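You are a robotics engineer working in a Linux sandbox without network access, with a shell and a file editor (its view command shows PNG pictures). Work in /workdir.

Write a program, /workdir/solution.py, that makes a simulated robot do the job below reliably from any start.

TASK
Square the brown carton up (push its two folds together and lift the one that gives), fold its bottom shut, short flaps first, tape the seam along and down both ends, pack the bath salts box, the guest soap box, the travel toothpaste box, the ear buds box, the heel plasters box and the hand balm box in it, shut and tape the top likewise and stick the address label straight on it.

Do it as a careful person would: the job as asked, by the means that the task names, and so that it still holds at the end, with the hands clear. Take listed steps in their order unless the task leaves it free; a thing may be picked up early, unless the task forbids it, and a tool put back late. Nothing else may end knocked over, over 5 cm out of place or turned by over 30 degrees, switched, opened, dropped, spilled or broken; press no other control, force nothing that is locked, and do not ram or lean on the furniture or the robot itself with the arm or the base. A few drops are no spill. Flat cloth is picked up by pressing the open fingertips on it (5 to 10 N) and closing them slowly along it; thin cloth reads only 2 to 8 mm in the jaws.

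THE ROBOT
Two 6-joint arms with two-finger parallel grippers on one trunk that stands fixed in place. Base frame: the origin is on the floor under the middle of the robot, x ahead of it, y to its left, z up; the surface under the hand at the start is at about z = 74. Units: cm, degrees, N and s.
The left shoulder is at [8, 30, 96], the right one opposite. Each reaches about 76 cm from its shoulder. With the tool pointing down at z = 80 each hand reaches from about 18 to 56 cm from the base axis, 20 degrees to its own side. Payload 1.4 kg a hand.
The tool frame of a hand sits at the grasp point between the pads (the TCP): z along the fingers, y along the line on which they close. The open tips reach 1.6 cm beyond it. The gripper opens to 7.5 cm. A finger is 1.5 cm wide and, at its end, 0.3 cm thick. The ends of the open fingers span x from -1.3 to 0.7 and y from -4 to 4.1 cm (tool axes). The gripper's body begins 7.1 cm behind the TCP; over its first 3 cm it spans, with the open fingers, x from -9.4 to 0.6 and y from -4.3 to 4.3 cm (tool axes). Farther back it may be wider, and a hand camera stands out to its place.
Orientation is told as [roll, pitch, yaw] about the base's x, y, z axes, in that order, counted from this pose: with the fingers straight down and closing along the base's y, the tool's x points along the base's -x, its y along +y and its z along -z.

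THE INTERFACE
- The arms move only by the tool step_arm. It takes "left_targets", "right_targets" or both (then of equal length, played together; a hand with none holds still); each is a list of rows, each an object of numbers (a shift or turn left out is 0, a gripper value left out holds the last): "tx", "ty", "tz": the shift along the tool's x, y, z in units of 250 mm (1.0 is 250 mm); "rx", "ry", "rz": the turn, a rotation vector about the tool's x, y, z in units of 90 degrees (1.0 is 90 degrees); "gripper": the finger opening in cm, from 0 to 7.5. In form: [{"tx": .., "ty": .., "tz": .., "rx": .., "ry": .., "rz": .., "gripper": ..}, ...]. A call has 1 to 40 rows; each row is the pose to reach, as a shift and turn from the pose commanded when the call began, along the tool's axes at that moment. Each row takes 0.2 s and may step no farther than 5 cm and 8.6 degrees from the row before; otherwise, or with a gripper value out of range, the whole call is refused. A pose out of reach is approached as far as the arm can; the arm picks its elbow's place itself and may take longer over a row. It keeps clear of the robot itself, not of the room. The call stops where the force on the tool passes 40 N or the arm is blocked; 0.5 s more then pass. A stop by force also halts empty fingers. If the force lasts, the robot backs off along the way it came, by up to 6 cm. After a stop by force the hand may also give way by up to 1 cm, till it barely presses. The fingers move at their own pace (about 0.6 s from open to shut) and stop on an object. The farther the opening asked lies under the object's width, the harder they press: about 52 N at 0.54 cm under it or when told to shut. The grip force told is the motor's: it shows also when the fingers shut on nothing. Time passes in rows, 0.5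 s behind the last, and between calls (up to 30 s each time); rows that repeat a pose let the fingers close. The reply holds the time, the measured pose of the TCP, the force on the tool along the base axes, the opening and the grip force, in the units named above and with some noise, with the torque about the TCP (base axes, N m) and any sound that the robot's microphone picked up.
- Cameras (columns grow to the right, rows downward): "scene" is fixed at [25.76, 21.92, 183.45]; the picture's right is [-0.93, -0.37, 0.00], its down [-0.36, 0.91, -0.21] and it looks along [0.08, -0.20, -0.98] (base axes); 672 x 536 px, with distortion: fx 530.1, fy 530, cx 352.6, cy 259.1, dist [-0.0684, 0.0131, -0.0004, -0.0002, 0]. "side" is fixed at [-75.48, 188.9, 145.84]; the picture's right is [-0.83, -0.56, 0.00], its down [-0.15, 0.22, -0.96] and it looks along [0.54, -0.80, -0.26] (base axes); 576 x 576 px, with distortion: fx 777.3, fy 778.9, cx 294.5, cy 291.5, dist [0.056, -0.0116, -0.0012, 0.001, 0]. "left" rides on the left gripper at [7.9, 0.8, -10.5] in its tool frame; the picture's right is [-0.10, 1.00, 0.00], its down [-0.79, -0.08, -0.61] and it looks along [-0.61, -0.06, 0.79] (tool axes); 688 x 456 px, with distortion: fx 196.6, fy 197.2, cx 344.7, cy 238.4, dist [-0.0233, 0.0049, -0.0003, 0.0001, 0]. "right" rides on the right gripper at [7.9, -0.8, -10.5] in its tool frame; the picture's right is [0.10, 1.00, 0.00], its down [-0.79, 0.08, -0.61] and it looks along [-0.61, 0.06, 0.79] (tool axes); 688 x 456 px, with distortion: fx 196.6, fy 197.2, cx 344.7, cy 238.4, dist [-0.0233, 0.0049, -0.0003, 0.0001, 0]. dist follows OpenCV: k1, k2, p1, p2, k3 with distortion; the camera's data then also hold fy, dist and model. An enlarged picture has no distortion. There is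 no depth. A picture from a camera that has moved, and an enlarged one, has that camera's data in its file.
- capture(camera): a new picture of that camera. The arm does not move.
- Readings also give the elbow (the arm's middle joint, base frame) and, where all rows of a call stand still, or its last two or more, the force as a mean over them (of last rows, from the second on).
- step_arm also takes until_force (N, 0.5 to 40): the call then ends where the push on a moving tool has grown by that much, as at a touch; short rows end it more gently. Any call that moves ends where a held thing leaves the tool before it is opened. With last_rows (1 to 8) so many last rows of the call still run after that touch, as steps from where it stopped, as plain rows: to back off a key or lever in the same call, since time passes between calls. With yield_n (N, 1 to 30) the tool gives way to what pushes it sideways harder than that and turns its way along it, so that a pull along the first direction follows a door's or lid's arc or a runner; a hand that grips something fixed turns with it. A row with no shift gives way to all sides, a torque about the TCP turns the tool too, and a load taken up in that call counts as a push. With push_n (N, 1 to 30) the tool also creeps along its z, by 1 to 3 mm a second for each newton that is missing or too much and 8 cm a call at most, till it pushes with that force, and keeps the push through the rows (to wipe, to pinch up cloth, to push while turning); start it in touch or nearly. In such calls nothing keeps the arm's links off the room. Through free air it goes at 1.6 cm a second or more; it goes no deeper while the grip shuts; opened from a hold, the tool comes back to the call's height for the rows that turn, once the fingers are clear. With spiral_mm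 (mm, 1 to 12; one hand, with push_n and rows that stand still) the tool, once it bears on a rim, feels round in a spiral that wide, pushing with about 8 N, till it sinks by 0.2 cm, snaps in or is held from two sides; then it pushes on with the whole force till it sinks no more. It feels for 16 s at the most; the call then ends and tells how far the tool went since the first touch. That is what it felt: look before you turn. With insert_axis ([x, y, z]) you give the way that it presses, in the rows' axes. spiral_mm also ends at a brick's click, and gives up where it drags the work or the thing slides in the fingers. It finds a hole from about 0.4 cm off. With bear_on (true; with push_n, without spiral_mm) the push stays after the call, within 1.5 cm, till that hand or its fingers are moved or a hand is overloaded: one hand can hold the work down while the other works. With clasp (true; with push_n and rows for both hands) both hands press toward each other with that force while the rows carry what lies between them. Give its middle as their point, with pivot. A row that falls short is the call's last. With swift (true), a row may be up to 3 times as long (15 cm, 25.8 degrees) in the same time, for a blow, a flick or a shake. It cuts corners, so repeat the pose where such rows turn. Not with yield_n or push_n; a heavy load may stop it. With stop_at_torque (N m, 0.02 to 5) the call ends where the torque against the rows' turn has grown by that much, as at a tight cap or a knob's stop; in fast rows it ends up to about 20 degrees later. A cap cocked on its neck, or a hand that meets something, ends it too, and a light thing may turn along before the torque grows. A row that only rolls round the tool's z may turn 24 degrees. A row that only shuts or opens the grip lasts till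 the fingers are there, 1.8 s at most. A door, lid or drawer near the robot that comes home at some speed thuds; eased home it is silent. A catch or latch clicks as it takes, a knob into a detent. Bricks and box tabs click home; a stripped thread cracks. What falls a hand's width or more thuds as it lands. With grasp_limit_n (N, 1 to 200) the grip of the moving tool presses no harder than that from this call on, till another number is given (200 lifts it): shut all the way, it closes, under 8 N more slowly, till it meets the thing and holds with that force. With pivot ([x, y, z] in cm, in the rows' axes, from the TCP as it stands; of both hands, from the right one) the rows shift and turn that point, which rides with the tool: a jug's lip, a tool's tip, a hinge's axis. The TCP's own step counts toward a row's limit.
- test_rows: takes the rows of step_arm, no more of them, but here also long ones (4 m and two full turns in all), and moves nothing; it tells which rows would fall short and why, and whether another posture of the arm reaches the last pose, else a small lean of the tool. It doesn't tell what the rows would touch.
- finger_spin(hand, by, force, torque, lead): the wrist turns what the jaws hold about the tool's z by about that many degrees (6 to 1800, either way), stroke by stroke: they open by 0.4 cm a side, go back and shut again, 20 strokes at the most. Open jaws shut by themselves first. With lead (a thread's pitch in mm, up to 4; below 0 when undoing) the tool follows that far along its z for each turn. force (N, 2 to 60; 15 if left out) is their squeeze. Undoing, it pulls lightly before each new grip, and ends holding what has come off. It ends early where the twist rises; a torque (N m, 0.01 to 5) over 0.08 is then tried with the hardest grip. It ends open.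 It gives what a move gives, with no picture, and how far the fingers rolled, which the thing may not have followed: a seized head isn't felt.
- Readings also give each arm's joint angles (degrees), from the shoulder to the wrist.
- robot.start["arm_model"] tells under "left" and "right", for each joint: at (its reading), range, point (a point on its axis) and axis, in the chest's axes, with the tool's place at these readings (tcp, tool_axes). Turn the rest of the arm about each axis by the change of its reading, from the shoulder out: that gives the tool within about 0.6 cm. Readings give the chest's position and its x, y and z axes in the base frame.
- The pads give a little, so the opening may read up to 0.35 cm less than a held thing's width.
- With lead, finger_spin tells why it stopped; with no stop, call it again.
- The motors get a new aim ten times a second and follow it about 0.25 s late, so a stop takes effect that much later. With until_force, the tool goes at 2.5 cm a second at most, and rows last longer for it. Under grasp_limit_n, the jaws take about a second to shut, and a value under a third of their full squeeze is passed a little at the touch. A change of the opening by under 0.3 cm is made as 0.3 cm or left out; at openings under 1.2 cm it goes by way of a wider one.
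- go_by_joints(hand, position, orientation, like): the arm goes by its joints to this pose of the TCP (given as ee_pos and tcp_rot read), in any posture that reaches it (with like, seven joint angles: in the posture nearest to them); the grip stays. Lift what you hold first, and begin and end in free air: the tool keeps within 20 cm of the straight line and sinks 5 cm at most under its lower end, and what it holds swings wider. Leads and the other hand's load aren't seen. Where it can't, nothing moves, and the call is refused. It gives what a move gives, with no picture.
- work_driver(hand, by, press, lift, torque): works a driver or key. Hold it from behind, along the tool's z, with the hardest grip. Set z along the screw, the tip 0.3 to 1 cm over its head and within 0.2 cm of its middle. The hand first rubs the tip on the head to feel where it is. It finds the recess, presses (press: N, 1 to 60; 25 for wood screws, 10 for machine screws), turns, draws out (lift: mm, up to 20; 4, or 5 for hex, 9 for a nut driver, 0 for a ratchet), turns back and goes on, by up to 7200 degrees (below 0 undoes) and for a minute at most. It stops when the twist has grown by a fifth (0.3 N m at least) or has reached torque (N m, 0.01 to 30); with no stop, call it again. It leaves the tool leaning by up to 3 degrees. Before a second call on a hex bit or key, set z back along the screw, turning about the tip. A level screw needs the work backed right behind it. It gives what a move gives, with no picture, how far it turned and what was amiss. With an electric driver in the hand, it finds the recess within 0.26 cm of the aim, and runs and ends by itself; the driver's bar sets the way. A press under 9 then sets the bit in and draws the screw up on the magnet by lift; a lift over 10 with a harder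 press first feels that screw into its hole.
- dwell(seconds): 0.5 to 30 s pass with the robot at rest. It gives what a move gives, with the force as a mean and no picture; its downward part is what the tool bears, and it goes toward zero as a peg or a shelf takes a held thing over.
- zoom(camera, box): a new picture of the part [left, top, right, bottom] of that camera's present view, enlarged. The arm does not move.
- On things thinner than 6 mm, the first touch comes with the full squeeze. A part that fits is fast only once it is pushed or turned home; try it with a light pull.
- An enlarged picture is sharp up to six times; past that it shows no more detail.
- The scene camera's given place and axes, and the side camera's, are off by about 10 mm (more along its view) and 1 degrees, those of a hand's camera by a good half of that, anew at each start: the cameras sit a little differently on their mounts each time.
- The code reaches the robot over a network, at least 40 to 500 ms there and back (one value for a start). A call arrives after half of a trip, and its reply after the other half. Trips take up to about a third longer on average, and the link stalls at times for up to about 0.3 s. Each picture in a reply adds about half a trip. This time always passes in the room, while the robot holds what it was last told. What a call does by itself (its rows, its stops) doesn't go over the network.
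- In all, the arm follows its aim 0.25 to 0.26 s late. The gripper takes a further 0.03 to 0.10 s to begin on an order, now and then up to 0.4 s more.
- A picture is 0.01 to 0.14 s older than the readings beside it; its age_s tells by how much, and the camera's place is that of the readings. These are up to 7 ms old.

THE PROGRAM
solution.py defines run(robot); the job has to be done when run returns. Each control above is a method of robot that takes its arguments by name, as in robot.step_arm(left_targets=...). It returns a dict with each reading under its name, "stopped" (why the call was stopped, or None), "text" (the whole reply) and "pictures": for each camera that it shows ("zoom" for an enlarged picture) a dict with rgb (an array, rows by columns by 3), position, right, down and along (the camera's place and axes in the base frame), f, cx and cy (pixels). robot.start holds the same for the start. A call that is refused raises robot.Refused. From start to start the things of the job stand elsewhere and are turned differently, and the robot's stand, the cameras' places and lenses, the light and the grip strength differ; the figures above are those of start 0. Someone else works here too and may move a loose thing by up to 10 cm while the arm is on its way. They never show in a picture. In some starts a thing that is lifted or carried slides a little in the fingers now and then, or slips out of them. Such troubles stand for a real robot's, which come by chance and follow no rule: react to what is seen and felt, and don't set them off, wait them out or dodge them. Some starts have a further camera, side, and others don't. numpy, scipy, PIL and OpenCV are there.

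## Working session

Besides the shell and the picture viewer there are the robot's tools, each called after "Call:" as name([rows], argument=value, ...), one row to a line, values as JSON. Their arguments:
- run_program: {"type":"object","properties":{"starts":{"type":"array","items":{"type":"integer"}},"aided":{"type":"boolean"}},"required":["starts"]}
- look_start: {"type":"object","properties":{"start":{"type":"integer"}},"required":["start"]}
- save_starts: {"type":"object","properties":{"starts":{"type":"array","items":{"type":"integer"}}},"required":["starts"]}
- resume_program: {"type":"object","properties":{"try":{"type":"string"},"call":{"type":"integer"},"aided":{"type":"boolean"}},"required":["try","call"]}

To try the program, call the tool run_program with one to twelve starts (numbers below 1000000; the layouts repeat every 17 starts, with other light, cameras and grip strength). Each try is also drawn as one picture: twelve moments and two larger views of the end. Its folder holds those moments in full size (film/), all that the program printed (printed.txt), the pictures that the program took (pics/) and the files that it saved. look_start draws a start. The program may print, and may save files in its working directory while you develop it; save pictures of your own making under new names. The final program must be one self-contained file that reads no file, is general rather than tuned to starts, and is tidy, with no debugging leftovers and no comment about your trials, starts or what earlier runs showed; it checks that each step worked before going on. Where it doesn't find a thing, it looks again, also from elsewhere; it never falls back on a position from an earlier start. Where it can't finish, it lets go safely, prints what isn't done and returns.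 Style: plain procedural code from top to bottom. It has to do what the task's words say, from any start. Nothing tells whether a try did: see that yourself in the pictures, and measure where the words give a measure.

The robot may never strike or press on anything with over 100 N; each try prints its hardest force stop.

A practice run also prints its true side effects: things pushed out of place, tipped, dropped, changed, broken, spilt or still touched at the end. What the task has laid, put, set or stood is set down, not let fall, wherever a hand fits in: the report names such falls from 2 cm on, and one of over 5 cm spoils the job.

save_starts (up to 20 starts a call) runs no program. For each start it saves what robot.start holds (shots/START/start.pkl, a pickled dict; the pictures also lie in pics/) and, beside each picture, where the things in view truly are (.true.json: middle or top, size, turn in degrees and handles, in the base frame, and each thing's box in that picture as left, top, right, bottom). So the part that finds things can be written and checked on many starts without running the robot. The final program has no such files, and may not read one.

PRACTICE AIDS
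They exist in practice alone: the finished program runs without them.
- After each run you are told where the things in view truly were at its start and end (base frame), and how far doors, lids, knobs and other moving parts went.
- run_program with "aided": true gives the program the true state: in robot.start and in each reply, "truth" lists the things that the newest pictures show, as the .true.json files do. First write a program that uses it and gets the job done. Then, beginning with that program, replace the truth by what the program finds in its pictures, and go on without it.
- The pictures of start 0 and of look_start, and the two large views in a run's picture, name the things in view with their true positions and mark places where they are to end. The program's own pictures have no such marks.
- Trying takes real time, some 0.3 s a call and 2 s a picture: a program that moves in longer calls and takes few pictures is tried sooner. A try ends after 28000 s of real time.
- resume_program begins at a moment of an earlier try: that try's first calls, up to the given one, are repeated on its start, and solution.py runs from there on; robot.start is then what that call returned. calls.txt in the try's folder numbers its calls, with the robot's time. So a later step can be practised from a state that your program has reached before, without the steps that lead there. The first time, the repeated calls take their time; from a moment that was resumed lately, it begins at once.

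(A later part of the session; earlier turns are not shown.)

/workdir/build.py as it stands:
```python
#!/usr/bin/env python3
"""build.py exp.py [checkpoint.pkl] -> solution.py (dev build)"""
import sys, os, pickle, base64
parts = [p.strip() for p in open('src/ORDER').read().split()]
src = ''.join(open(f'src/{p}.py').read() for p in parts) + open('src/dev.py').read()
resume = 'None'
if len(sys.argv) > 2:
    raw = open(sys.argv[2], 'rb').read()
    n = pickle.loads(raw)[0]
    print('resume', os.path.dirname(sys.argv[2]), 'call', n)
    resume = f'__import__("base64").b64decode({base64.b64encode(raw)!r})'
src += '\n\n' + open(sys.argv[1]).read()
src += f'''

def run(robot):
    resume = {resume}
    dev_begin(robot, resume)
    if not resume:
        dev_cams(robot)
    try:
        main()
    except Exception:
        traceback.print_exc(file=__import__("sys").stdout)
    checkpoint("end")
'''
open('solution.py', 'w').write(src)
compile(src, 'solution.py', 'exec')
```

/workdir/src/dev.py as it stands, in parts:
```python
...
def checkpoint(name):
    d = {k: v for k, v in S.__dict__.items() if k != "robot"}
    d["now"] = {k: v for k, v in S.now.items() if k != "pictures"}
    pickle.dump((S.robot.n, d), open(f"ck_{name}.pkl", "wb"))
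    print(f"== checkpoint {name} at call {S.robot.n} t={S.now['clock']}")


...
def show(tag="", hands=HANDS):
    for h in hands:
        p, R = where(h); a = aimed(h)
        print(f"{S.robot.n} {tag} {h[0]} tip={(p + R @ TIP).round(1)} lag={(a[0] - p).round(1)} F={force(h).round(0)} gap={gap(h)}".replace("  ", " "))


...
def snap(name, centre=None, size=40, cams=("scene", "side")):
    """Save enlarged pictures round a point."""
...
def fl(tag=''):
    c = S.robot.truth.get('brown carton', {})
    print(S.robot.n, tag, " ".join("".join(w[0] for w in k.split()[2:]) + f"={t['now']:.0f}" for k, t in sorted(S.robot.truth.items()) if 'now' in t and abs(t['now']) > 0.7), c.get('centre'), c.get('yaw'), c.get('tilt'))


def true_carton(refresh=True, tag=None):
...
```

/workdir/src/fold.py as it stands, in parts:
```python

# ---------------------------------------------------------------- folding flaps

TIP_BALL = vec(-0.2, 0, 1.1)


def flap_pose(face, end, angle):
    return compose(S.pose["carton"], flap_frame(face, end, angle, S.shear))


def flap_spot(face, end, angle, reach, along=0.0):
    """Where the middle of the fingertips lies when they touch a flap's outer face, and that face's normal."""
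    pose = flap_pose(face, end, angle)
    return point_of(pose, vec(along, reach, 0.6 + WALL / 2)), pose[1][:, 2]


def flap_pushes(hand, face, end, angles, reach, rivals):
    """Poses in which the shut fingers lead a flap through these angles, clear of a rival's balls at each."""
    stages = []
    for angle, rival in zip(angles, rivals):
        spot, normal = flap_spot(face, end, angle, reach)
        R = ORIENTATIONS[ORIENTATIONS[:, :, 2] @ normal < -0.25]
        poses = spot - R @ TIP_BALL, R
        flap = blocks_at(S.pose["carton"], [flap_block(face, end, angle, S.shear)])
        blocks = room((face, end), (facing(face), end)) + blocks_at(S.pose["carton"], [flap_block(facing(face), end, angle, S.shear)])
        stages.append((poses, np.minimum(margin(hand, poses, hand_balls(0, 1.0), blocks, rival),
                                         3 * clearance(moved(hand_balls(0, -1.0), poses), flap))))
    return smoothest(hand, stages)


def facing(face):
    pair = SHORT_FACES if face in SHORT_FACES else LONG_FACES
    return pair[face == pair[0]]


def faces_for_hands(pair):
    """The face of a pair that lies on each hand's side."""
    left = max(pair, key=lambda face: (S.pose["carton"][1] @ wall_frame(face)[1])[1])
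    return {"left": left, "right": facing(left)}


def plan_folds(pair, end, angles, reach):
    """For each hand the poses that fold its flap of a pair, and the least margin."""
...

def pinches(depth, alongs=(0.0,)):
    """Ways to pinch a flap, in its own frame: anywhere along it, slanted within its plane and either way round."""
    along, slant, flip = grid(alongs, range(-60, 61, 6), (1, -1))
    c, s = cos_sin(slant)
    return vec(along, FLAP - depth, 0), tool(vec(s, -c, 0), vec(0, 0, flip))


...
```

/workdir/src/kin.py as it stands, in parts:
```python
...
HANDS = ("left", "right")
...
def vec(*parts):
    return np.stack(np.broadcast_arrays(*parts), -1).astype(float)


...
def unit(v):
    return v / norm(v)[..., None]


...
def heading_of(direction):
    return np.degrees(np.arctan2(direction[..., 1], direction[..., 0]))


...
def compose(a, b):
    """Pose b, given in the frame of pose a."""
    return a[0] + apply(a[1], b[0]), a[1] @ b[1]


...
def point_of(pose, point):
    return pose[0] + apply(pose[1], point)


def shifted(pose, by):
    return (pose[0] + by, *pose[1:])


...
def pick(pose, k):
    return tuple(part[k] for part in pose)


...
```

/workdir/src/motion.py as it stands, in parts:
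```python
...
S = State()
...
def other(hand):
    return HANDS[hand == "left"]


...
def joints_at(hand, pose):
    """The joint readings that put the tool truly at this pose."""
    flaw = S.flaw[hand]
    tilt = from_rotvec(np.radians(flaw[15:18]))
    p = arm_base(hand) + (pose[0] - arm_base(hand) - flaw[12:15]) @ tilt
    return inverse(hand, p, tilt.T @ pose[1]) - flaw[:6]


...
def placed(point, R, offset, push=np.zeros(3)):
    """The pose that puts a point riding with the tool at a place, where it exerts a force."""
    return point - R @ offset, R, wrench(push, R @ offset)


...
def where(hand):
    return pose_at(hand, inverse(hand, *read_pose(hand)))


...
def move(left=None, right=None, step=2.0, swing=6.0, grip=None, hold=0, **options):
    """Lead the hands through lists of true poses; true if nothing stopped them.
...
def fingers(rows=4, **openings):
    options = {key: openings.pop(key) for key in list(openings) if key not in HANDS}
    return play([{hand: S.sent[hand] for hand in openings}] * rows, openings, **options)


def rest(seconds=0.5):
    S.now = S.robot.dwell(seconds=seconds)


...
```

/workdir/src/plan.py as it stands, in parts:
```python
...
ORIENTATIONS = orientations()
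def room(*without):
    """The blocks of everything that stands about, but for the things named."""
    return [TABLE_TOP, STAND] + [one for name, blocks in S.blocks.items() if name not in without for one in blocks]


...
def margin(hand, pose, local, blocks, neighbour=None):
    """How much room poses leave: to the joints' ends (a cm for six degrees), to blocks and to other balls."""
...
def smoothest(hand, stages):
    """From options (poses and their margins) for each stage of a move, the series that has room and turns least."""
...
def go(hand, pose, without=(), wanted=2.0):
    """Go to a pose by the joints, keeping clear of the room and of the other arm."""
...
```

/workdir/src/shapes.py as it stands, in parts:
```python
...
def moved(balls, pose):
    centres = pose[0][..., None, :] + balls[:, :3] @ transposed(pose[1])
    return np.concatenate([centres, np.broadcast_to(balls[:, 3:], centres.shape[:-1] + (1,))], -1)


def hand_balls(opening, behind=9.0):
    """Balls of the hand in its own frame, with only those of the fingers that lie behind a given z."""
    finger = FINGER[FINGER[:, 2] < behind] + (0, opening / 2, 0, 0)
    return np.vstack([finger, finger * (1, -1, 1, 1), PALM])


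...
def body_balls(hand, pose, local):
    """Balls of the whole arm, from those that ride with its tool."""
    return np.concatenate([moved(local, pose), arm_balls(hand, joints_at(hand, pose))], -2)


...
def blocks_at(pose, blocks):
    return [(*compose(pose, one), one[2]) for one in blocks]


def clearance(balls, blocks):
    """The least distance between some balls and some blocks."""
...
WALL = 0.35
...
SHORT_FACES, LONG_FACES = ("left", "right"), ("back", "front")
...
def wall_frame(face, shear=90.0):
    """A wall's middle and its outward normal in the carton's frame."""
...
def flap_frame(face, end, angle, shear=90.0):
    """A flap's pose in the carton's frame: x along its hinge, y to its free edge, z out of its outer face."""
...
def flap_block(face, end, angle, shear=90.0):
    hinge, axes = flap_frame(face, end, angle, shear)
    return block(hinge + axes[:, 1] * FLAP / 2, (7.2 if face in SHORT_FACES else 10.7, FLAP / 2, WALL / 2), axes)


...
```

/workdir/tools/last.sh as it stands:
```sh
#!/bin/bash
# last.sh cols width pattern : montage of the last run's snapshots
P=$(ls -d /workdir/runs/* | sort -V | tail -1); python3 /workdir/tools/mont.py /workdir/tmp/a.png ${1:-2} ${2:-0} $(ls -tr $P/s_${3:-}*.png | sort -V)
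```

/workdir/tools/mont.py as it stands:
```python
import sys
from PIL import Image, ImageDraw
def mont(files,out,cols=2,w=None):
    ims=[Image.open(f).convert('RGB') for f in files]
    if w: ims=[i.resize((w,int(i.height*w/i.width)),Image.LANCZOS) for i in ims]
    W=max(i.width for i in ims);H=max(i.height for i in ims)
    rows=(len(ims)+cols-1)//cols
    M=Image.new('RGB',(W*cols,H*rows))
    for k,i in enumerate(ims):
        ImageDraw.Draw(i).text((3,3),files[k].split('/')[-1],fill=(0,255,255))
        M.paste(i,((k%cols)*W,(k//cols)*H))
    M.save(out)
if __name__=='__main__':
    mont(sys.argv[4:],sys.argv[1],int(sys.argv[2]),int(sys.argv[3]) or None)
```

Call:
resume_program(try="runs/031_start5", call=51, aided=true)

```text
start 5: the program ran to its end; ended at 196 s after 45 calls; force stops 0; side effects: parcel back bottom is still touched; parcel front bottom is still touched; picture: runs/037_start5/film.png
truly, at the start (base frame, cm): brown carton middle [50.3, 3.5, 74.2], turned -90.0 degrees; bath salts box middle [52.3, 31.6, 76.0], turned -140.0 degrees; brown carton inside top [45.8, 3.5, 81.8], turned -90.0 degrees; guest soap box middle [43.6, 20.6, 75.5], turned 149.0 degrees; travel toothpaste box middle [70.2, 3.2, 75.4], turned -93.0 degrees; ear buds box middle [60.4, -30.4, 75.9], turned 28.0 degrees; heel plasters box middle [54.5, 46.1, 75.2], turned -149.0 degrees; hand balm box middle [46.7, -31.2, 76.0], turned -75.0 degrees; address label middle [69.8, 25.5, 81.5], turned -74.0 degrees; brown carton back bottom flap middle [41.3, -11.5, 75.1], turned to 0.0 degrees (shut 90.0, open 0.0); brown carton right bottom flap middle [41.7, -15.0, 74.4], turned to -0.0 degrees (shut 90.0, open 0.0); brown carton back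 wall middle [50.2, -11.5, 75.1], turned to 178.0 degrees (shut 90.0, open 0.0); brown carton front bottom flap middle [41.4, 3.5, 74.2], turned to 0.0 degrees (shut 90.0, open 0.0); brown carton left bottom flap middle [41.8, 7.0, 74.8], turned to 0.0 degrees (shut 90.0, open 0.0); brown carton left wall middle [50.3, 7.0, 74.8], turned to 2.0 degrees (shut 90.0, open 0.0); brown carton back top flap middle [59.1, -11.5, 75.1], turned to 0.0 degrees (shut 90.0, open 0.0)
truly, at the end (base frame, cm): brown carton middle [40.9, -11.0, 91.7], turned -62.0 degrees; bath salts box middle [52.3, 31.6, 76.0], turned -140.0 degrees; brown carton inside top [47.2, -7.1, 96.6], turned -62.0 degrees; guest soap box middle [43.6, 21.0, 75.5], turned 151.0 degrees; travel toothpaste box middle [70.2, 3.2, 75.4], turned -93.0 degrees; ear buds box middle [60.4, -30.4, 75.9], turned 28.0 degrees; heel plasters box middle [54.5, 46.1, 75.2], turned -149.0 degrees; hand balm box middle [46.7, -31.2, 76.0], turned -75.0 degrees; address label middle [69.8, 25.5, 81.5], turned -74.0 degrees; brown carton front bottom flap middle [40.2, -10.5, 100.6], turned to 1.4 degrees (shut 90.0, open 0.0); brown carton back bottom flap middle [53.7, -3.9, 101.5], turned to 3.1 degrees (shut 90.0, open 0.0); brown carton back wall middle [54.7, -4.3, 92.7], turned to 92.3 degrees (shut 90.0, open 0.0); brown carton left bottom flap middle [42.2, 1.8, 99.6], turned to 15.3 degrees (shut 90.0, open 0.0); brown carton right bottom flap middle [50.9, -13.8, 98.0], turned to 83.5 degrees (shut 90.0, open 0.0); brown carton left wall middle [42.6, 2.2, 91.2], turned to 87.7 degrees (shut 90.0, open 0.0); brown carton front top flap middle [41.2, -11.8, 82.9], turned to -9.3 degrees (shut 90.0, open 0.0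)
truly, parts that move: brown carton back bottom flap turns from 90 (shut) to 0 (open) degrees: 0 at the start, -9 to 3.2 on the way, 3.1 at the end; brown carton right bottom flap turns from 90 (shut) to 0 (open) degrees: -0 at the start, -0.7 to 138.2 on the way, 83.5 at the end; brown carton back wall turns from 90 (shut) to 0 (open) degrees: 178 at the start, 45 to 178 on the way, 92.3 at the end; brown carton front bottom flap turns from 90 (shut) to 0 (open) degrees: 0 at the start, 0 to 2.1 on the way, 1.4 at the end; brown carton left bottom flap turns from 90 (shut) to 0 (open) degrees: 0 at the start, 0 to 30.2 on the way, 15.3 at the end; brown carton left wall turns from 90 (shut) to 0 (open) degrees: 2 at the start, 2 to 135 on the way, 87.7 at the end; brown carton back top flap turns from 90 (shut) to 0 (open) degrees: 0 at the start, 0 to 0 on the way, 0 at the end; brown carton left top flap turns from 90 (shut) to 0 (open) degrees: 0 at the start, 0 to 3.4 on the way, 1.3 at the end
.9 86.6] hd=-66 e3=[ 0.  0. -1.] th=70 err=0.1 bb=1
left 1.9 (hd 4 lean 30 q [ 59. -19. -40.])
right 3.5 (hd 4 lean 24 q [63.  4. 10.])
58 pinched bbf=1 bw=110 lw=70 rw=70 [39.7, -8.3, 86.7] -66.0 90
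59 carried bbf=1 bw=83 lbf=1 lw=97 rw=97 [37.9, -6.9, 86.7] -56.0 90
59 l tip=[38.2 7.7 96. ] lag=[0.1 0.1 0.3] F=[ 4. -4. 0.] gap=0.26
59 r tip=[ 50.7 -10.7 95.9] lag=[0.3 0.1 0.3] F=[-4. -1. -1.] gap=0.26
63 C placed O=[43.8 -1.9 86.6] hd=-55 e3=[ 0.  0. -1.] th=96 err=0.0 bb=1 lb=1
== checkpoint placed at call 63 t=96.8
fold ('left', 'right') 0.3 (hd -50 lean 72 q [-25.  25.  18.]) (hd -51 lean 12 q [53.  5. 22.]) (hd 87 lean 72 q [ 58. -72. -49.]) (hd 83 lean 24 q [ 59. -21. -50.])
68 0 bbf=1 bw=86 lbf=1 lw=94 rw=94 [37.6, -6.5, 86.6] -55.0 90
69 30 bbf=1 lbf=12 ltf=1 lw=93 rbf=15 rw=93 [37.9, -6.6, 86.6] -57.0 90
70 60 bbf=1 lbf=6 ltf=1 lw=92 rbf=49 rw=91 [38.2, -6.8, 86.6] -57.0 90
71 90 bbf=1 bw=91 lbf=16 lw=89 rbf=91 rw=89 [38.2, -6.8, 86.6] -57.0 90
72 120 bbf=1 bw=93 lbf=22 lw=87 rbf=122 rw=87 [39.3, -8.6, 86.6] -58.0 90
73 148 bw=93 lbf=30 lw=87 rbf=137 rw=87 [39.3, -8.6, 86.6] -58.0 90
73 l tip=[39.8 5. 90.7] lag=[-0.1 -0.3 -3.7] F=[-5. 5. 19.] gap=0.0
73 r tip=[48.9 -9.9 86.5] lag=[-0.9 1.4 0.5] F=[-8. 0. 2.] gap=0.0
76 held bw=93 lbf=30 lw=87 rbf=138 rw=87 [39.3, -8.6, 86.6] -58.0 90
77 back bbf=1 bw=93 lbf=15 lw=87 rbf=87 rw=87 [39.7, -10.1, 86.6] -63.0 90
79 C short O=[46.7 -6.9 86.6] hd=-63 e3=[ 0.  0. -1.] th=87 err=0.1 bb=1 lb=15 rb=87
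== checkpoint short at call 79 t=146.6
fold ('back', 'front') 1.3 (hd -96 lean 84 q [ 7. 80.  9.]) (hd -78 lean 48 q [33. 35. 18.]) (hd 16 lean 48 q [15.  9. 85.]) (hd 16 lean 48 q [ 2.  8. 84.])
84 0 bbf=1 bw=93 fbf=1 lbf=15 lw=87 rbf=87 rw=87 [39.6, -10.1, 86.6] -63.0 90
85 25 bbf=3 bw=92 fbf=2 lbf=15 lw=88 rbf=84 rw=88 [40.5, -9.9, 86.6] -61.0 90
86 50 bbf=3 bw=92 fbf=1 lbf=15 lw=88 rbf=84 [40.7, -10.9, 86.6] -57.0 88
87 70 bbf=3 bw=92 fbf=1 ftf=-4 lbf=15 lw=88 rbf=84 [41.4, -10.5, 86.6] -57.0 90
88 92 bbf=3 bw=92 fbf=1 ftf=-19 lbf=15 lw=88 rbf=84 [43.0, -9.4, 86.3] -57.0 90
88 l tip=[57.5 -0.5 94.2] lag=[-8.2 -6. -2.3] F=[10. 12. 11.] gap=0.0
88 r tip=[42.4 -9. 90.7] lag=[2.5 1.4 1.1] F=[-13. -8. 21.] gap=0.0
91 held bbf=3 bw=92 fbf=1 ftf=-20 lbf=15 lw=88 rbf=84 [43.1, -9.4, 86.3] -57.0 90
92 back bbf=3 bw=92 fbf=1 ftf=-9 lbf=15 lw=88 rbf=84 [40.9, -11.0, 91.7] -62.0 87
94 C long O=[47.8 -7.6 92.2] hd=-62 e3=[ 0.09 -0.06 -0.99] th=88 err=0.0 bb=3 fb=1 ft=-9 lb=15 rb=84
== checkpoint end at call 96 t=195.6
```

```bash
cd /workdir && tools/last.sh 1 1200; head -5 runs/037_start5/printed.txt
```

```text
53 C start O=[47.3 -7.9 86.6] hd=-66 e3=[ 0.  0. -1.] th=70 err=0.1 bb=1
left 1.9 (hd 4 lean 30 q [ 59. -19. -40.])
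right 3.5 (hd 4 lean 24 q [63.  4. 10.])
58 pinched bbf=1 bw=110 lw=70 rw=70 [39.7, -8.3, 86.7] -66.0 90
59 carried bbf=1 bw=83 lbf=1 lw=97 rw=97 [37.9, -6.9, 86.7] -56.0 90
```

View /workdir/tmp/a.png

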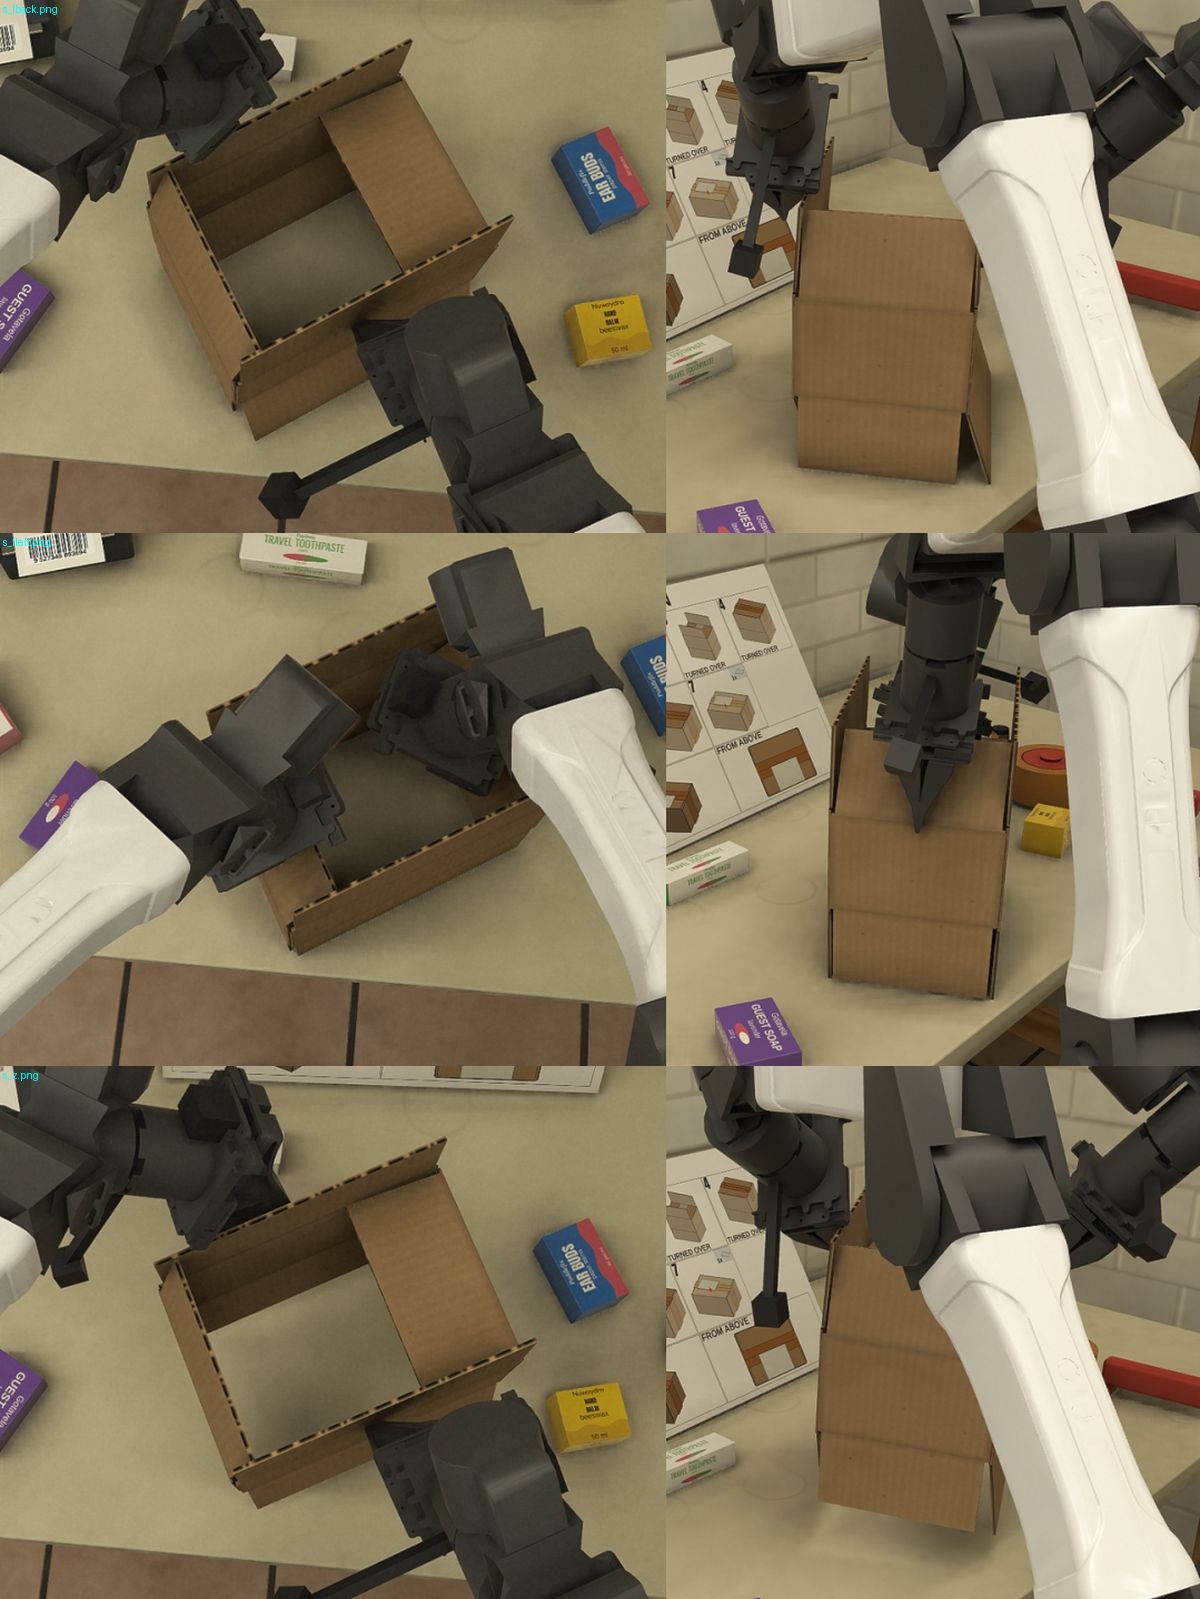

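```bash
cd /workdir && sed -n 60,76p runs/037_start5/calls.txt | cut -c1-200; ls runs/037_start5/film; cat > tmp/t.py <<'E'
exec(open('/workdir/tools/common.py').read())
n,d=pickle.load(open('runs/037_start5/ck_placed.pkl','rb')); S.__dict__.update(d)
def desc(hand, P):
    z = P[1][:, 2]
    return f"({heading_of(z):.0f} {np.degrees(np.arccos(-z[2])):.0f} q{joints_at(hand, P).round(0)}) tip {point_of(P,TIP_BALL).round(1)} x {P[1][:,0].round(2)}"
p,m=plan_folds(SHORT_FACES,'bottom',(-20,0,30,60,90,120,148),5.0)
for h in HANDS:
    for P in p[h]: print(desc(h,P))
E
python3 tmp/t.py
```

```text
60 95.7 s step_arm
61 96.8 s step_arm
62 96.9 s capture
63 97.0 s capture
64 100.0 s step_arm
65 107.4 s step_arm
66 113.0 s step_arm
67 114.2 s step_arm
68 115.6 s step_arm
69 117.1 s step_arm
70 118.5 s step_arm
71 119.9 s step_arm
72 121.3 s step_arm
73 122.5 s step_arm
74 122.5 s zoom
75 122.6 s zoom
76 143.6 s dwell
00_0s.png
01_17s.png
02_29s.png
03_46s.png
04_59s.png
05_73s.png
06_84s.png
07_97s.png
08_114s.png
09_147s.png
10_163s.png
11_196s.png
(-50 72 q[-25. -20. 155. -25.  25.  18.]) tip [35.8  9.2 95.7] x [-0.06  0.35 -0.94]
(-50 72 q[-27. -17. 152. -25.  23.  18.]) tip [36.9  7.9 96.3] x [-0.06  0.35 -0.94]
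(-55 60 q[-27.  -7. 133.  -3.  25.  19.]) tip [38.6  5.9 96. ] x [-0.22  0.46 -0.86]
(-63 48 q[-28.   5. 115.  17.  26.  22.]) tip [40.   4.3 94.5] x [-0.35  0.57 -0.74]
(-60 36 q[-32.  15. 103.  29.  17.  23.]) tip [40.7  3.5 92.1] x [-0.4   0.7  -0.59]
(-55 24 q[-35.  24.  94.  40.  10.  23.]) tip [40.5  3.7 89.5] x [-0.45  0.8  -0.41]
(-51 12 q[-37.  32.  84.  53.   5.  22.]) tip [39.6  4.8 87.5] x [-0.49  0.85 -0.21]
(87 72 q[  1.  45.  66.  58. -72. -49.]) tip [ 51.7 -13.   95.7] x [-0.47 -0.25 -0.85]
(83 60 q[  6.  34.  76.  51. -58. -57.]) tip [ 50.6 -11.7  96.3] x [-0.2  -0.47 -0.86]
(78 48 q[ 13.  29.  79.  49. -43. -51.]) tip [48.9 -9.7 96. ] x [-0.19 -0.64 -0.74]
(80 36 q[ 20.  33.  72.  58. -31. -50.]) tip [47.5 -8.1 94.5] x [-0.23 -0.78 -0.59]
(83 24 q[ 25.  40.  62.  67. -21. -48.]) tip [46.8 -7.3 92.1] x [-0.25 -0.88 -0.4 ]
(83 24 q[ 24.  41.  67.  61. -21. -48.]) tip [47.  -7.5 89.5] x [-0.25 -0.88 -0.4 ]
(83 24 q[ 23.  42.  69.  59. -21. -50.]) tip [47.9 -8.6 87.5] x [-0.25 -0.88 -0.4 ]
```

```bash
cd /workdir && cut -c1-130 runs/032_start5/printed.txt | head -48; cut -c1-130 runs/033_start5/printed.txt | head -24
```

```text
53 start bbf=1.3 bw=110.2 fbf=0.0 lbf=0.0 lw=69.8 rbf=-0.0 rw=69.8 [39.6, -8.5, 86.6]
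[8.114822216963203, 5.606229698200754, 8.411744222550102]
58 pinched bbf=1.3 bw=110.1 fbf=0.0 lbf=0.1 lw=69.9 rbf=-0.5 rw=69.9 [39.7, -8.5, 86.7]
59 squared bbf=1.3 bw=92.7 fbf=0.0 lbf=0.2 lw=87.3 rbf=0.4 rw=87.3 [36.5, -4.2, 86.8]
59 l tip=[42.9 8. 96.1] lag=[0.2 0.2 0.6] F=[ 5. -5. 2.] gap=0.26
59 r tip=[ 47.5 -13.9 96.5] lag=[-0.4 0.1 0.2] F=[7. 3. 3.] gap=0.27
== checkpoint squared at call 59 t=89.9
60 open bbf=1.3 bw=92.7 fbf=0.0 lbf=0.2 lw=87.3 rbf=-0.3 rw=87.3 [36.5, -4.3, 86.6]
63 push 15 bbf=1.3 bw=93.2 fbf=0.0 lbf=3.6 lw=86.8 rbf=2.8 rw=86.8 [36.1, -3.9, 86.8]
63 l tip=[42.4 6.5 96.2] lag=[ 0.5 -1.  0.3] F=[-1. 1. 0.] gap=2.98
63 r tip=[ 45.5 -12.2 96.4] lag=[0.3 0.8 0.2] F=[-6. -3. -3.] gap=2.98
64 back bbf=1.3 bw=94.0 fbf=0.0 lbf=1.5 lw=86.0 rbf=1.4 rw=86.0 [36.1, -3.8, 86.6]
65 push 30 bbf=1.3 bw=94.9 fbf=0.0 lbf=7.6 lw=85.1 rbf=6.6 rw=85.1 [36.4, -3.8, 86.6]
65 l tip=[42.8 6. 96.2] lag=[ 0.5 -1.7 0. ] F=[ 2. -0. 4.] gap=2.98
65 r tip=[ 46. -12.  96.2] lag=[-0.1 1.7 -0. ] F=[-4. -5. -2.] gap=2.99
66 back bbf=1.3 bw=95.4 fbf=0.0 lbf=1.5 lw=84.6 rbf=1.4 rw=84.6 [36.3, -3.8, 86.6]
67 push 45 bbf=1.2 bw=97.0 fbf=0.0 lbf=14.0 lw=83.0 rbf=11.7 rw=83.0 [36.9, -3.5, 86.6]
67 l tip=[43.3 5.7 95.6] lag=[ 0.4 -2.4 -0.1] F=[3. 0. 6.] gap=2.99
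67 r tip=[ 46.4 -11.4 96.3] lag=[-0.5 2.2 -0.7] F=[-5. -5. 1.] gap=2.99
68 back bbf=1.2 bw=98.7 fbf=0.0 lbf=1.5 lw=81.3 rbf=1.4 rw=81.3 [36.3, -3.4, 86.6]
69 push 65 bbf=-1.3 bw=100.0 fbf=-2.3 lbf=26.3 lw=80.0 rbf=21.6 rw=80.0 [37.8, -3.2, 86.6]
69 l tip=[44.2 5.1 95.4] lag=[ 0.1 -2.9 -1.1] F=[-2. 5. 8.] gap=2.99
69 r tip=[ 47.2 -10.4 96.2] lag=[-1.1 2.2 -1.9] F=[-6. -6. 4.] gap=2.99
70 back bbf=-1.5 bw=102.2 fbf=-1.5 lbf=10.3 lw=77.8 rbf=7.8 rw=77.8 [36.5, -3.3, 86.6]
71 push 90 bbf=-6.0 bw=100.9 fbf=-7.6 lbf=44.4 lw=79.1 rbf=39.4 rw=79.1 [39.4, -3.2, 86.6]
71 l tip=[45.8 3.9 94.9] lag=[-1. -2.2 -2.8] F=[-6. 7. 8.] gap=3.03
71 r tip=[48.3 -9.1 95.5] lag=[-1.8 1.5 -3.3] F=[-7. -7. 8.] gap=3.01
74 back bbf=-1.5 bw=99.0 fbf=-1.5 lbf=20.5 lw=81.0 rbf=17.6 rw=81.0 [37.3, -3.9, 86.6]
75 push 115 bbf=-1.4 bw=92.6 fbf=-1.4 lbf=92.0 lw=87.4 rbf=102.0 rw=87.4 [39.7, -4.6, 86.6]
75 l tip=[46.  1.8 91.9] lag=[-0.9 0.1 -2. ] F=[1. 1. 5.] gap=2.96
75 r tip=[47.1 -7.9 91.5] lag=[-0.3 0. -1.6] F=[-5. -2. 3.] gap=2.96
76 back bbf=-1.4 bw=92.7 fbf=-1.4 lbf=31.2 lw=87.3 rbf=30.2 rw=87.3 [38.6, -4.7, 86.6]
77 push 140 bbf=-1.5 bw=92.4 fbf=-1.5 lbf=113.3 lw=87.6 rbf=126.0 rw=87.6 [39.4, -4.3, 86.6]
77 l tip=[45.2 2.2 90.1] lag=[-0.2 1. -2. ] F=[-1. -2. 5.] gap=2.94
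77 r tip=[46.8 -8.4 89.6] lag=[ 0.4 -0.7 -1.6] F=[-7. -0. 2.] gap=2.96
80 back bbf=-1.5 bw=93.2 fbf=-1.5 lbf=54.9 lw=86.8 rbf=68.3 rw=86.8 [38.4, -3.3, 86.6]
81 10 s bbf=-1.5 bw=93.2 fbf=-1.5 lbf=54.9 lw=86.8 rbf=68.3 rw=86.8 [38.4, -3.3, 86.6]
== checkpoint end at call 83 t=142.0
88 start bbf=-1.5 bw=93.2 fbf=-1.5 lbf=54.9 lw=86.8 rbf=68.3 rw=86.8 [38.4, -3.3, 86.6]
left left 1.6 [-124.   55.    0.  -74.   15.    0.]
right right 1.8 [ 56.  35.   0.  90.  10. -20.]
90 push 130 bw=92.6 fbf=-1.5 lbf=134.8 lw=87.4 rbf=137.3 rtf=-1.0 rw=87.4 [38.4, -3.5, 86.6]
90 l tip=[43.6 5.5 88.6] lag=[-0. -0.2 -0.3] F=[ 1. -2. 4.] gap=0.0
90 r tip=[48.3 -8.6 88.5] lag=[-0.1 0.4 -0.2] F=[-2. 0. 4.] gap=0.0
91 back bbf=-1.5 bw=92.6 fbf=-1.5 lbf=72.5 lw=87.4 rbf=76.2 rw=87.4 [38.5, -3.5, 86.6]
92 push 145 bw=92.6 lbf=158.2 ltf=1.3 lw=87.4 rbf=151.6 rtf=-1.0 rw=87.4 [38.5, -3.5, 86.6]
92 l tip=[43.2 6.6 87.2] lag=[ 0.1 -0.4 0.1] F=[ 2. -4. 2.] gap=0.0
92 r tip=[48.3 -9.4 87.4] lag=[ 0.1 0.3 -0.1] F=[-1. 4. 2.] gap=0.0
93 back bbf=-1.5 bw=92.6 fbf=-1.5 lbf=84.8 lw=87.4 rbf=84.5 rw=87.4 [38.5, -3.5, 86.6]
94 push 160 bw=92.7 lbf=165.5 ltf=1.3 lw=87.3 rbf=169.3 rtf=-1.0 rw=87.3 [38.4, -3.3, 86.7]
94 l tip=[42.8 7.2 86.5] lag=[0.2 0.1 0.2] F=[ 4. -8. 4.] gap=0.0
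94 r tip=[ 48.6 -10.6 86.6] lag=[0.1 0.3 0. ] F=[2. 6. 2.] gap=0.0
95 back bbf=-1.5 bw=92.6 fbf=-1.5 lbf=103.4 lw=87.4 rbf=104.0 rw=87.4 [38.1, -3.0, 86.6]
97 push 160 bw=93.6 lbf=165.0 ltf=1.3 lw=86.4 rbf=168.6 rtf=-1.0 rw=86.4 [38.0, -2.7, 86.6]
97 l tip=[42.7 7.4 86.4] lag=[ 0.4 -0.1 0.2] F=[ 6. -7. 2.] gap=0.0
97 r tip=[ 48.6 -10.3 87. ] lag=[ 0.1 0.1 -0.3] F=[3. 7. 4.] gap=0.0
98 back bbf=-1.4 bw=92.7 fbf=-1.4 lbf=109.0 lw=87.3 rbf=109.5 rw=87.3 [37.9, -2.6, 86.6]
99 10 s bbf=-1.4 bw=92.7 fbf=-1.4 lbf=109.0 lw=87.3 rbf=109.5 rw=87.3 [37.9, -2.6, 86.6]
== checkpoint end at call 101 t=196.8
```

```bash
cd /workdir && python3 - <<'E'
s=open('src/fold.py').read()
carry=s[s.index('def pinches'):]
s='''

# ---------------------------------------------------------------- folding flaps

TIP_BALL = vec(-0.2, 0, 1.1)


def tip_of(hand):
    return point_of(where(hand), TIP_BALL)


def with_tip(pose, push):
    """The same pose, pushing with the fingertips."""
    return placed(point_of(pose, TIP_BALL), pose[1], TIP_BALL, push)


def facing(face):
    pair = SHORT_FACES if face in SHORT_FACES else LONG_FACES
    return pair[face == pair[0]]


def outward(face):
    return S.pose["carton"][1] @ wall_frame(face, S.shear)[1]


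def faces_for_hands(pair):
    """The face of a pair that lies on each hand's side."""
    left = max(pair, key=lambda face: outward(face)[1])
    return {"left": left, "right": facing(left)}


def flap_spot(face, end, angle, reach, along=0.0):
    """Where the middle of the fingertips lies when they touch a flap's outer face, and that face's normal."""
    pose = compose(S.pose["carton"], flap_frame(face, end, angle, S.shear))
    return point_of(pose, vec(along, reach, 0.6 + WALL / 2)), pose[1][:, 2]


def flap_blocks(face, end, angle):
    return blocks_at(S.pose["carton"], [flap_block(face, end, angle, S.shear)])


def touches(hand, spot, normal, touched, blocks, rival):
    """All poses with the shut fingertips at a spot on some blocks' face, and their margins."""
    R = ORIENTATIONS[ORIENTATIONS[:, :, 2] @ normal < -0.25]
    poses = spot - R @ TIP_BALL, R
    return poses, np.minimum(margin(hand, poses, hand_balls(0, 1.0), blocks, rival),
                             3 * clearance(moved(hand_balls(0, -1.0), poses), touched))


def ghost(spot, out):
    """Balls about where a hand will be that reaches for a spot from outside and above."""
    return np.array([(*(spot + d * unit(out + 1.5 * Z)), d / 3) for d in (1, 4, 8, 12)])


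def plan_break(hand, face, end, angles):
    """Poses for one hand to fold a flap, one for the other to back the carton, and the least margin."""
    stop, out = flap_spot(facing(face), end, 0, -0.8)
    rival = ghost(stop, 3 * out)
    path, least = smoothest(hand, [touches(hand, *flap_spot(face, end, angle, 5.8), flap_blocks(face, end, angle),
                                           room((face, end)), rival) for angle in angles])
    rival = np.vstack([body_balls(hand, pose, hand_balls(0, 1.0)) for pose in (path[0], path[-1])])
    poses, margins = touches(other(hand), stop, out, room(), room("walls", (facing(face), end)), rival)
    k = np.argmax(np.minimum(margins, 2.0) - poses[1][:, :, 2] @ out)
    return path, pick(poses, k), min(least, margins[k])


def break_crease(hand, face, end):
    """Fold a flap in for the first time, which takes some force, while the other hand backs the light carton."""
    angles, helper, out = (-20, 0, 15, 30, 45, 60, 75, 90), other(hand), outward(face)
    path, backing, least = plan_break(hand, face, end, angles)
    print("break", face, least.round(1), desc(hand, path[0]), desc(hand, path[-1]), desc(helper, backing))
    fingers(left=0, right=0)
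    go(helper, shifted(backing, 2.5 * (Z - out)))
    go(hand, shifted(path[0], 2.5 * (Z + out)))
    move(**{hand: path[:1], helper: [shifted(backing, -1.5 * out)]})
    move(**{hand: path[1:2], helper: [backing]}, step=0.8)
    push = 3.0
    for pose, angle in zip(path[2:], angles[2:]):
        spot, normal = flap_spot(face, end, angle, 5.8)
        for _ in range(3):
            move(**{hand: [with_tip(pose, -push * normal)], helper: [with_tip(backing, push * (normal @ out) * out)]}, step=0.8)
            slid = (tip_of(helper) - point_of(backing, TIP_BALL)) @ out
            lag = (tip_of(hand) - spot - slid * out) @ normal
            fl(f"{angle} push {push:.1f} lag {lag:.1f} slid {slid:.1f}")
            push = np.clip(push + 1.5 * lag, 2.0, 15.0)
            if lag < 0.8:
                break
    snap("b" + face, S.pose["carton"][0] + 3 * Z, 50)
    move(**{hand: path[:2:-1] + [shifted(path[1], 3 * Z)], helper: [shifted(backing, 2.5 * (Z - out))]}, step=1.5)


def plan_folds(pair, end, angles, reach):
    """For each hand the poses that fold its flap of a pair, and the least margin."""
    faces = faces_for_hands(pair)
    blocks = room(*[(face, end) for face in pair])
    rivals = [ghost(flap_spot(faces["right"], end, angle, reach)[0], outward(faces["right"])) for angle in angles]
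    paths, margins = {}, {}
    for hand in ("left", "right", "left"):
        face = faces[hand]
        paths[hand], margins[hand] = smoothest(hand, [
            touches(hand, *flap_spot(face, end, angle, reach), flap_blocks(face, end, angle),
                    blocks + flap_blocks(facing(face), end, angle), rival) for angle, rival in zip(angles, rivals)])
        rivals = [body_balls(hand, pose, hand_balls(0, 1.0)) for pose in paths[hand]]
    return paths, min(margins.values())


def fold_pair(pair, end, angles, forces, reach, seconds):
    """Push two facing flaps in together, so that the light carton stays, and hold them till their creases give."""
    faces = faces_for_hands(pair)
    paths, least = plan_folds(pair, end, angles, reach)
    print("fold", pair, least.round(1), *[desc(h, paths[h][k]) for h in HANDS for k in (0, -1)])
    for hand in HANDS:
        go(hand, shifted(paths[hand][0], 3 * Z))
    strokes = {hand: [with_tip(pose, -push * flap_spot(faces[hand], end, angle, reach)[1])
                      for pose, angle, push in zip(paths[hand], angles, forces)] for hand in HANDS}
    for k in range(len(angles)):
        move(**{hand: strokes[hand][k:k + 1] for hand in HANDS}, step=1.0); fl(angles[k])
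    show(); snap("f" + pair[0], S.pose["carton"][0] + 3 * Z, 50)
    rest(seconds); fl("held")
    back = [k for k, angle in enumerate(angles) if angle > angles[-1] - 85][::-1]
    move(**{hand: [paths[hand][k] for k in back] + [shifted(paths[hand][back[-1]], 4 * Z)] for hand in HANDS}, step=1.5); fl("back")


'''+carry
open('src/fold.py','w').write(s)
E
cat > exp/e29.py <<'E'
def main():
    for pair,angles,forces,reach in ((SHORT_FACES,(5,30,60,90,120,148),(0,0,2,3,3,3),5.0),(LONG_FACES,(5,30,50,70,92),(0,0,2,4,8),5.5)):
        for h,f in faces_for_hands(pair).items():
            break_crease(h,f,'bottom'); true_carton(tag='broken')
        checkpoint('broken'+pair[0])
        fold_pair(pair,'bottom',angles,forces,reach,20); true_carton(tag='folded'); checkpoint('folded'+pair[0])
    snap('z',S.pose['carton'][0],50)
E
python3 build.py exp/e29.py runs/037_start5/ck_placed.pkl
```

```text
resume runs/037_start5 call 63
```

Call:
resume_program(try="runs/037_start5", call=63, aided=true)

```text
start 5: the program ran to its end; ended at 163 s after 33 calls; force stops 0; side effects: parcel left bottom is still touched; picture: runs/038_start5/film.png
truly, at the start (base frame, cm): brown carton middle [50.3, 3.5, 74.2], turned -90.0 degrees; bath salts box middle [52.3, 31.6, 76.0], turned -140.0 degrees; brown carton inside top [45.8, 3.5, 81.8], turned -90.0 degrees; guest soap box middle [43.6, 20.6, 75.5], turned 149.0 degrees; travel toothpaste box middle [70.2, 3.2, 75.4], turned -93.0 degrees; ear buds box middle [60.4, -30.4, 75.9], turned 28.0 degrees; heel plasters box middle [54.5, 46.1, 75.2], turned -149.0 degrees; hand balm box middle [46.7, -31.2, 76.0], turned -75.0 degrees; address label middle [69.8, 25.5, 81.5], turned -74.0 degrees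; brown carton back bottom flap middle [41.3, -11.5, 75.1], turned to 0.0 degrees (shut 90.0, open 0.0); brown carton right bottom flap middle [41.7, -15.0, 74.4], turned to -0.0 degrees (shut 90.0, open 0.0); brown carton back wall middle [50.2, -11.5, 75.1], turned to 178.0 degrees (shut 90.0, open 0.0); brown carton front bottom flap middle [41.4, 3.5, 74.2], turned to 0.0 degrees (shut 90.0, open 0.0); brown carton left bottom flap middle [41.8, 7.0, 74.8], turned to 0.0 degrees (shut 90.0, open 0.0); brown carton left wall middle [50.3, 7.0, 74.8], turned to 2.0 degrees (shut 90.0, open 0.0); brown carton back top flap middle [59.1, -11.5, 75.1], turned to 0.0 degrees (shut 90.0, open 0.0)
truly, at the end (base frame, cm): brown carton middle [42.6, -1.6, 86.9], turned -58.0 degrees; bath salts box middle [52.3, 31.6, 76.0], turned -140.0 degrees; brown carton inside top [49.1, 2.5, 91.3], turned -58.0 degrees; guest soap box middle [43.6, 21.0, 75.5], turned 151.0 degrees; travel toothpaste box middle [70.2, 3.2, 75.4], turned -93.0 degrees; ear buds box middle [60.4, -30.4, 75.9], turned 28.0 degrees; heel plasters box middle [54.5, 46.1, 75.2], turned -149.0 degrees; hand balm box middle [46.7, -31.2, 76.0], turned -75.0 degrees; address label middle [69.8, 25.5, 81.5], turned -74.0 degrees; brown carton left bottom flap middle [44.2, 9.9, 95.1], turned to -0.7 degrees (shut 90.0, open 0.0); brown carton right bottom flap middle [55.8, -9.1, 95.7], turned to 1.2 degrees (shut 90.0, open 0.0); brown carton front bottom flap middle [42.5, -1.4, 95.8], turned to -0.5 degrees (shut 90.0, open 0.0); brown carton left wall middle [44.2, 9.7, 86.6], turned to 71.1 degrees (shut 90.0, open 0.0); brown carton back bottom flap middle [57.5, 2.1, 95.8], turned to -0.0 degrees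 (shut 90.0, open 0.0); brown carton right wall middle [55.9, -9.4, 87.2], turned to 71.1 degrees (shut 90.0, open 0.0); brown carton back wall middle [57.5, 1.9, 86.9], turned to 108.9 degrees (shut 90.0, open 0.0)
truly, parts that move: brown carton back bottom flap turns from 90 (shut) to 0 (open) degrees: 0 at the start, 0 to 1.3 on the way, -0 at the end; brown carton right bottom flap turns from 90 (shut) to 0 (open) degrees: -0 at the start, -0.7 to 8.6 on the way, 1.2 at the end; brown carton back wall turns from 90 (shut) to 0 (open) degrees: 178 at the start, 83.1 to 178 on the way, 108.9 at the end; brown carton front bottom flap turns from 90 (shut) to 0 (open) degrees: 0 at the start, -0.6 to 0 on the way, -0.5 at the end; brown carton left bottom flap turns from 90 (shut) to 0 (open) degrees: 0 at the start, -0.9 to 11.7 on the way, -0.7 at the end; brown carton left wall turns from 90 (shut) to 0 (open) degrees: 2 at the start, 2 to 133 on the way, 71.1 at the end; brown carton back top flap turns from 90 (shut) to 0 (open) degrees: 0 at the start, 0 to 0 on the way, 0 at the end; brown carton right wall turns from 90 (shut) to 0 (open) degrees: 69.8 at the start, 67.2 to 133 on the way, 71.1 at the end
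break left 2.0 (hd -42 lean 60 q [-1. 11.  9.]) (hd -42 lean 60 q [-17.   7.   6.]) (hd 97 lean 60 q [ 73. -60.  70.])
69 15 push 3.0 lag -0.0 slid 0.1 bbf=1 lbf=12 lw=97 rw=97 [38.2, -5.4, 86.9] -62.0 90
70 30 push 2.9 lag -0.4 slid 0.2 lbf=1 lw=114 rw=114 [40.9, -4.7, 86.6] -77.0 90
71 45 push 2.3 lag -0.3 slid 0.1 lbf=1 lw=124 rw=124 [41.3, -5.9, 86.6] -81.0 90
72 60 push 2.0 lag 0.3 slid -0.2 lw=131 rw=131 [42.0, -6.9, 86.6] -83.0 90
73 75 push 2.5 lag 0.2 slid -0.2 lw=133 rw=133 [41.4, -7.6, 86.6] -90.0 90
74 90 push 2.7 lag 0.0 slid -0.4 lbf=-1 lw=133 rw=133 [41.2, -7.9, 86.6] -91.0 90
79 C broken O=[45.  -1.  87.6] hd=-82 e3=[-0.03  0.08 -1.  ] th=89 err=0.1 lb=-1
break right 2.0 (hd 69 lean 60 q [ 30. -55.  15.]) (hd 69 lean 60 q [  6. -48.  32.]) (hd -72 lean 84 q [-54.  71. -56.])
85 15 push 3.0 lag -0.1 slid 0.1 ltf=1 lw=85 rbf=9 rw=85 [38.5, -1.9, 86.6] -80.0 90
86 30 push 2.8 lag -0.9 slid 0.1 ltf=1 lw=67 rbf=1 rw=67 [41.9, -1.0, 86.6] -62.0 90
87 45 push 2.0 lag -0.5 slid 0.1 ltf=1 lw=67 rbf=1 rw=67 [42.2, -1.3, 86.6] -60.0 90
88 60 push 2.0 lag -0.8 slid 0.0 ltf=1 lw=67 rbf=1 rw=67 [42.5, -1.4, 86.6] -58.0 90
89 75 push 2.0 lag -0.9 slid -0.0 ltf=1 lw=67 rbf=1 rw=67 [42.8, -1.6, 86.6] -57.0 90
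90 90 push 2.0 lag -1.0 slid -0.0 ltf=1 lw=67 rbf=1 rw=67 [42.9, -1.6, 86.6] -57.0 90
95 C broken O=[50.7 -0.1 86.6] hd=-56 e3=[-0.  0. -1.] th=67 err=0.2 lt=1 rb=1
== checkpoint brokenleft at call 95 t=153.3
fold ('left', 'right') -0.4 (hd -78 lean 48 q [44. 44. 36.]) (hd -103 lean 12 q [74. 13. 30.]) (hd 60 lean 36 q [ 69. -25. -23.]) (hd 28 lean 24 q [ 58.  -1. -18.])
Traceback (most recent call last):
  File "solution.py", line 944, in run
    main()
    ~~~~^^
  File "solution.py", line 934, in main
    fold_pair(pair,'bottom',angles,forces,reach,20); true_carton(tag='folded'); checkpoint('folded'+pair[0])
    ~~~~~~~~~^^^^^^^^^^^^^^^^^^^^^^^^^^^^^^^^^^^^^^
  File "solution.py", line 723, in fold_pair
    go(hand, shifted(paths[hand][0], 3 * Z))
    ~~^^^^^^^^^^^^^^^^^^^^^^^^^^^^^^^^^^^^^^
  File "solution.py", line 584, in go
    raise Trouble("a place is out of reach")
<run_path>.Trouble: a place is out of reach
== checkpoint end at call 96 t=162.8
```

```bash
cd /workdir && cat > tools/p.sh <<'E'
#!/bin/bash
# p.sh [head lines] : printed text of the last run
P=$(ls -d /workdir/runs/* | sort -V | tail -1); head -${1:-60} $P/printed.txt | cut -c1-${2:-170}
E
chmod +x tools/p.sh; tools/p.sh 50
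```

```text
break left 2.0 (hd -42 lean 60 q [-1. 11.  9.]) (hd -42 lean 60 q [-17.   7.   6.]) (hd 97 lean 60 q [ 73. -60.  70.])
69 15 push 3.0 lag -0.0 slid 0.1 bbf=1 lbf=12 lw=97 rw=97 [38.2, -5.4, 86.9] -62.0 90
70 30 push 2.9 lag -0.4 slid 0.2 lbf=1 lw=114 rw=114 [40.9, -4.7, 86.6] -77.0 90
71 45 push 2.3 lag -0.3 slid 0.1 lbf=1 lw=124 rw=124 [41.3, -5.9, 86.6] -81.0 90
72 60 push 2.0 lag 0.3 slid -0.2 lw=131 rw=131 [42.0, -6.9, 86.6] -83.0 90
73 75 push 2.5 lag 0.2 slid -0.2 lw=133 rw=133 [41.4, -7.6, 86.6] -90.0 90
74 90 push 2.7 lag 0.0 slid -0.4 lbf=-1 lw=133 rw=133 [41.2, -7.9, 86.6] -91.0 90
79 C broken O=[45.  -1.  87.6] hd=-82 e3=[-0.03  0.08 -1.  ] th=89 err=0.1 lb=-1
break right 2.0 (hd 69 lean 60 q [ 30. -55.  15.]) (hd 69 lean 60 q [  6. -48.  32.]) (hd -72 lean 84 q [-54.  71. -56.])
85 15 push 3.0 lag -0.1 slid 0.1 ltf=1 lw=85 rbf=9 rw=85 [38.5, -1.9, 86.6] -80.0 90
86 30 push 2.8 lag -0.9 slid 0.1 ltf=1 lw=67 rbf=1 rw=67 [41.9, -1.0, 86.6] -62.0 90
87 45 push 2.0 lag -0.5 slid 0.1 ltf=1 lw=67 rbf=1 rw=67 [42.2, -1.3, 86.6] -60.0 90
88 60 push 2.0 lag -0.8 slid 0.0 ltf=1 lw=67 rbf=1 rw=67 [42.5, -1.4, 86.6] -58.0 90
89 75 push 2.0 lag -0.9 slid -0.0 ltf=1 lw=67 rbf=1 rw=67 [42.8, -1.6, 86.6] -57.0 90
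90 90 push 2.0 lag -1.0 slid -0.0 ltf=1 lw=67 rbf=1 rw=67 [42.9, -1.6, 86.6] -57.0 90
95 C broken O=[50.7 -0.1 86.6] hd=-56 e3=[-0.  0. -1.] th=67 err=0.2 lt=1 rb=1
== checkpoint brokenleft at call 95 t=153.3
fold ('left', 'right') -0.4 (hd -78 lean 48 q [44. 44. 36.]) (hd -103 lean 12 q [74. 13. 30.]) (hd 60 lean 36 q [ 69. -25. -23.]) (hd 28 lean 24 q [ 58.  -1. -18.])
Traceback (most recent call last):
  File "solution.py", line 944, in run
    main()
    ~~~~^^
  File "solution.py", line 934, in main
    fold_pair(pair,'bottom',angles,forces,reach,20); true_carton(tag='folded'); checkpoint('folded'+pair[0])
    ~~~~~~~~~^^^^^^^^^^^^^^^^^^^^^^^^^^^^^^^^^^^^^^
  File "solution.py", line 723, in fold_pair
    go(hand, shifted(paths[hand][0], 3 * Z))
    ~~^^^^^^^^^^^^^^^^^^^^^^^^^^^^^^^^^^^^^^
  File "solution.py", line 584, in go
    raise Trouble("a place is out of reach")
<run_path>.Trouble: a place is out of reach
== checkpoint end at call 96 t=162.8
```

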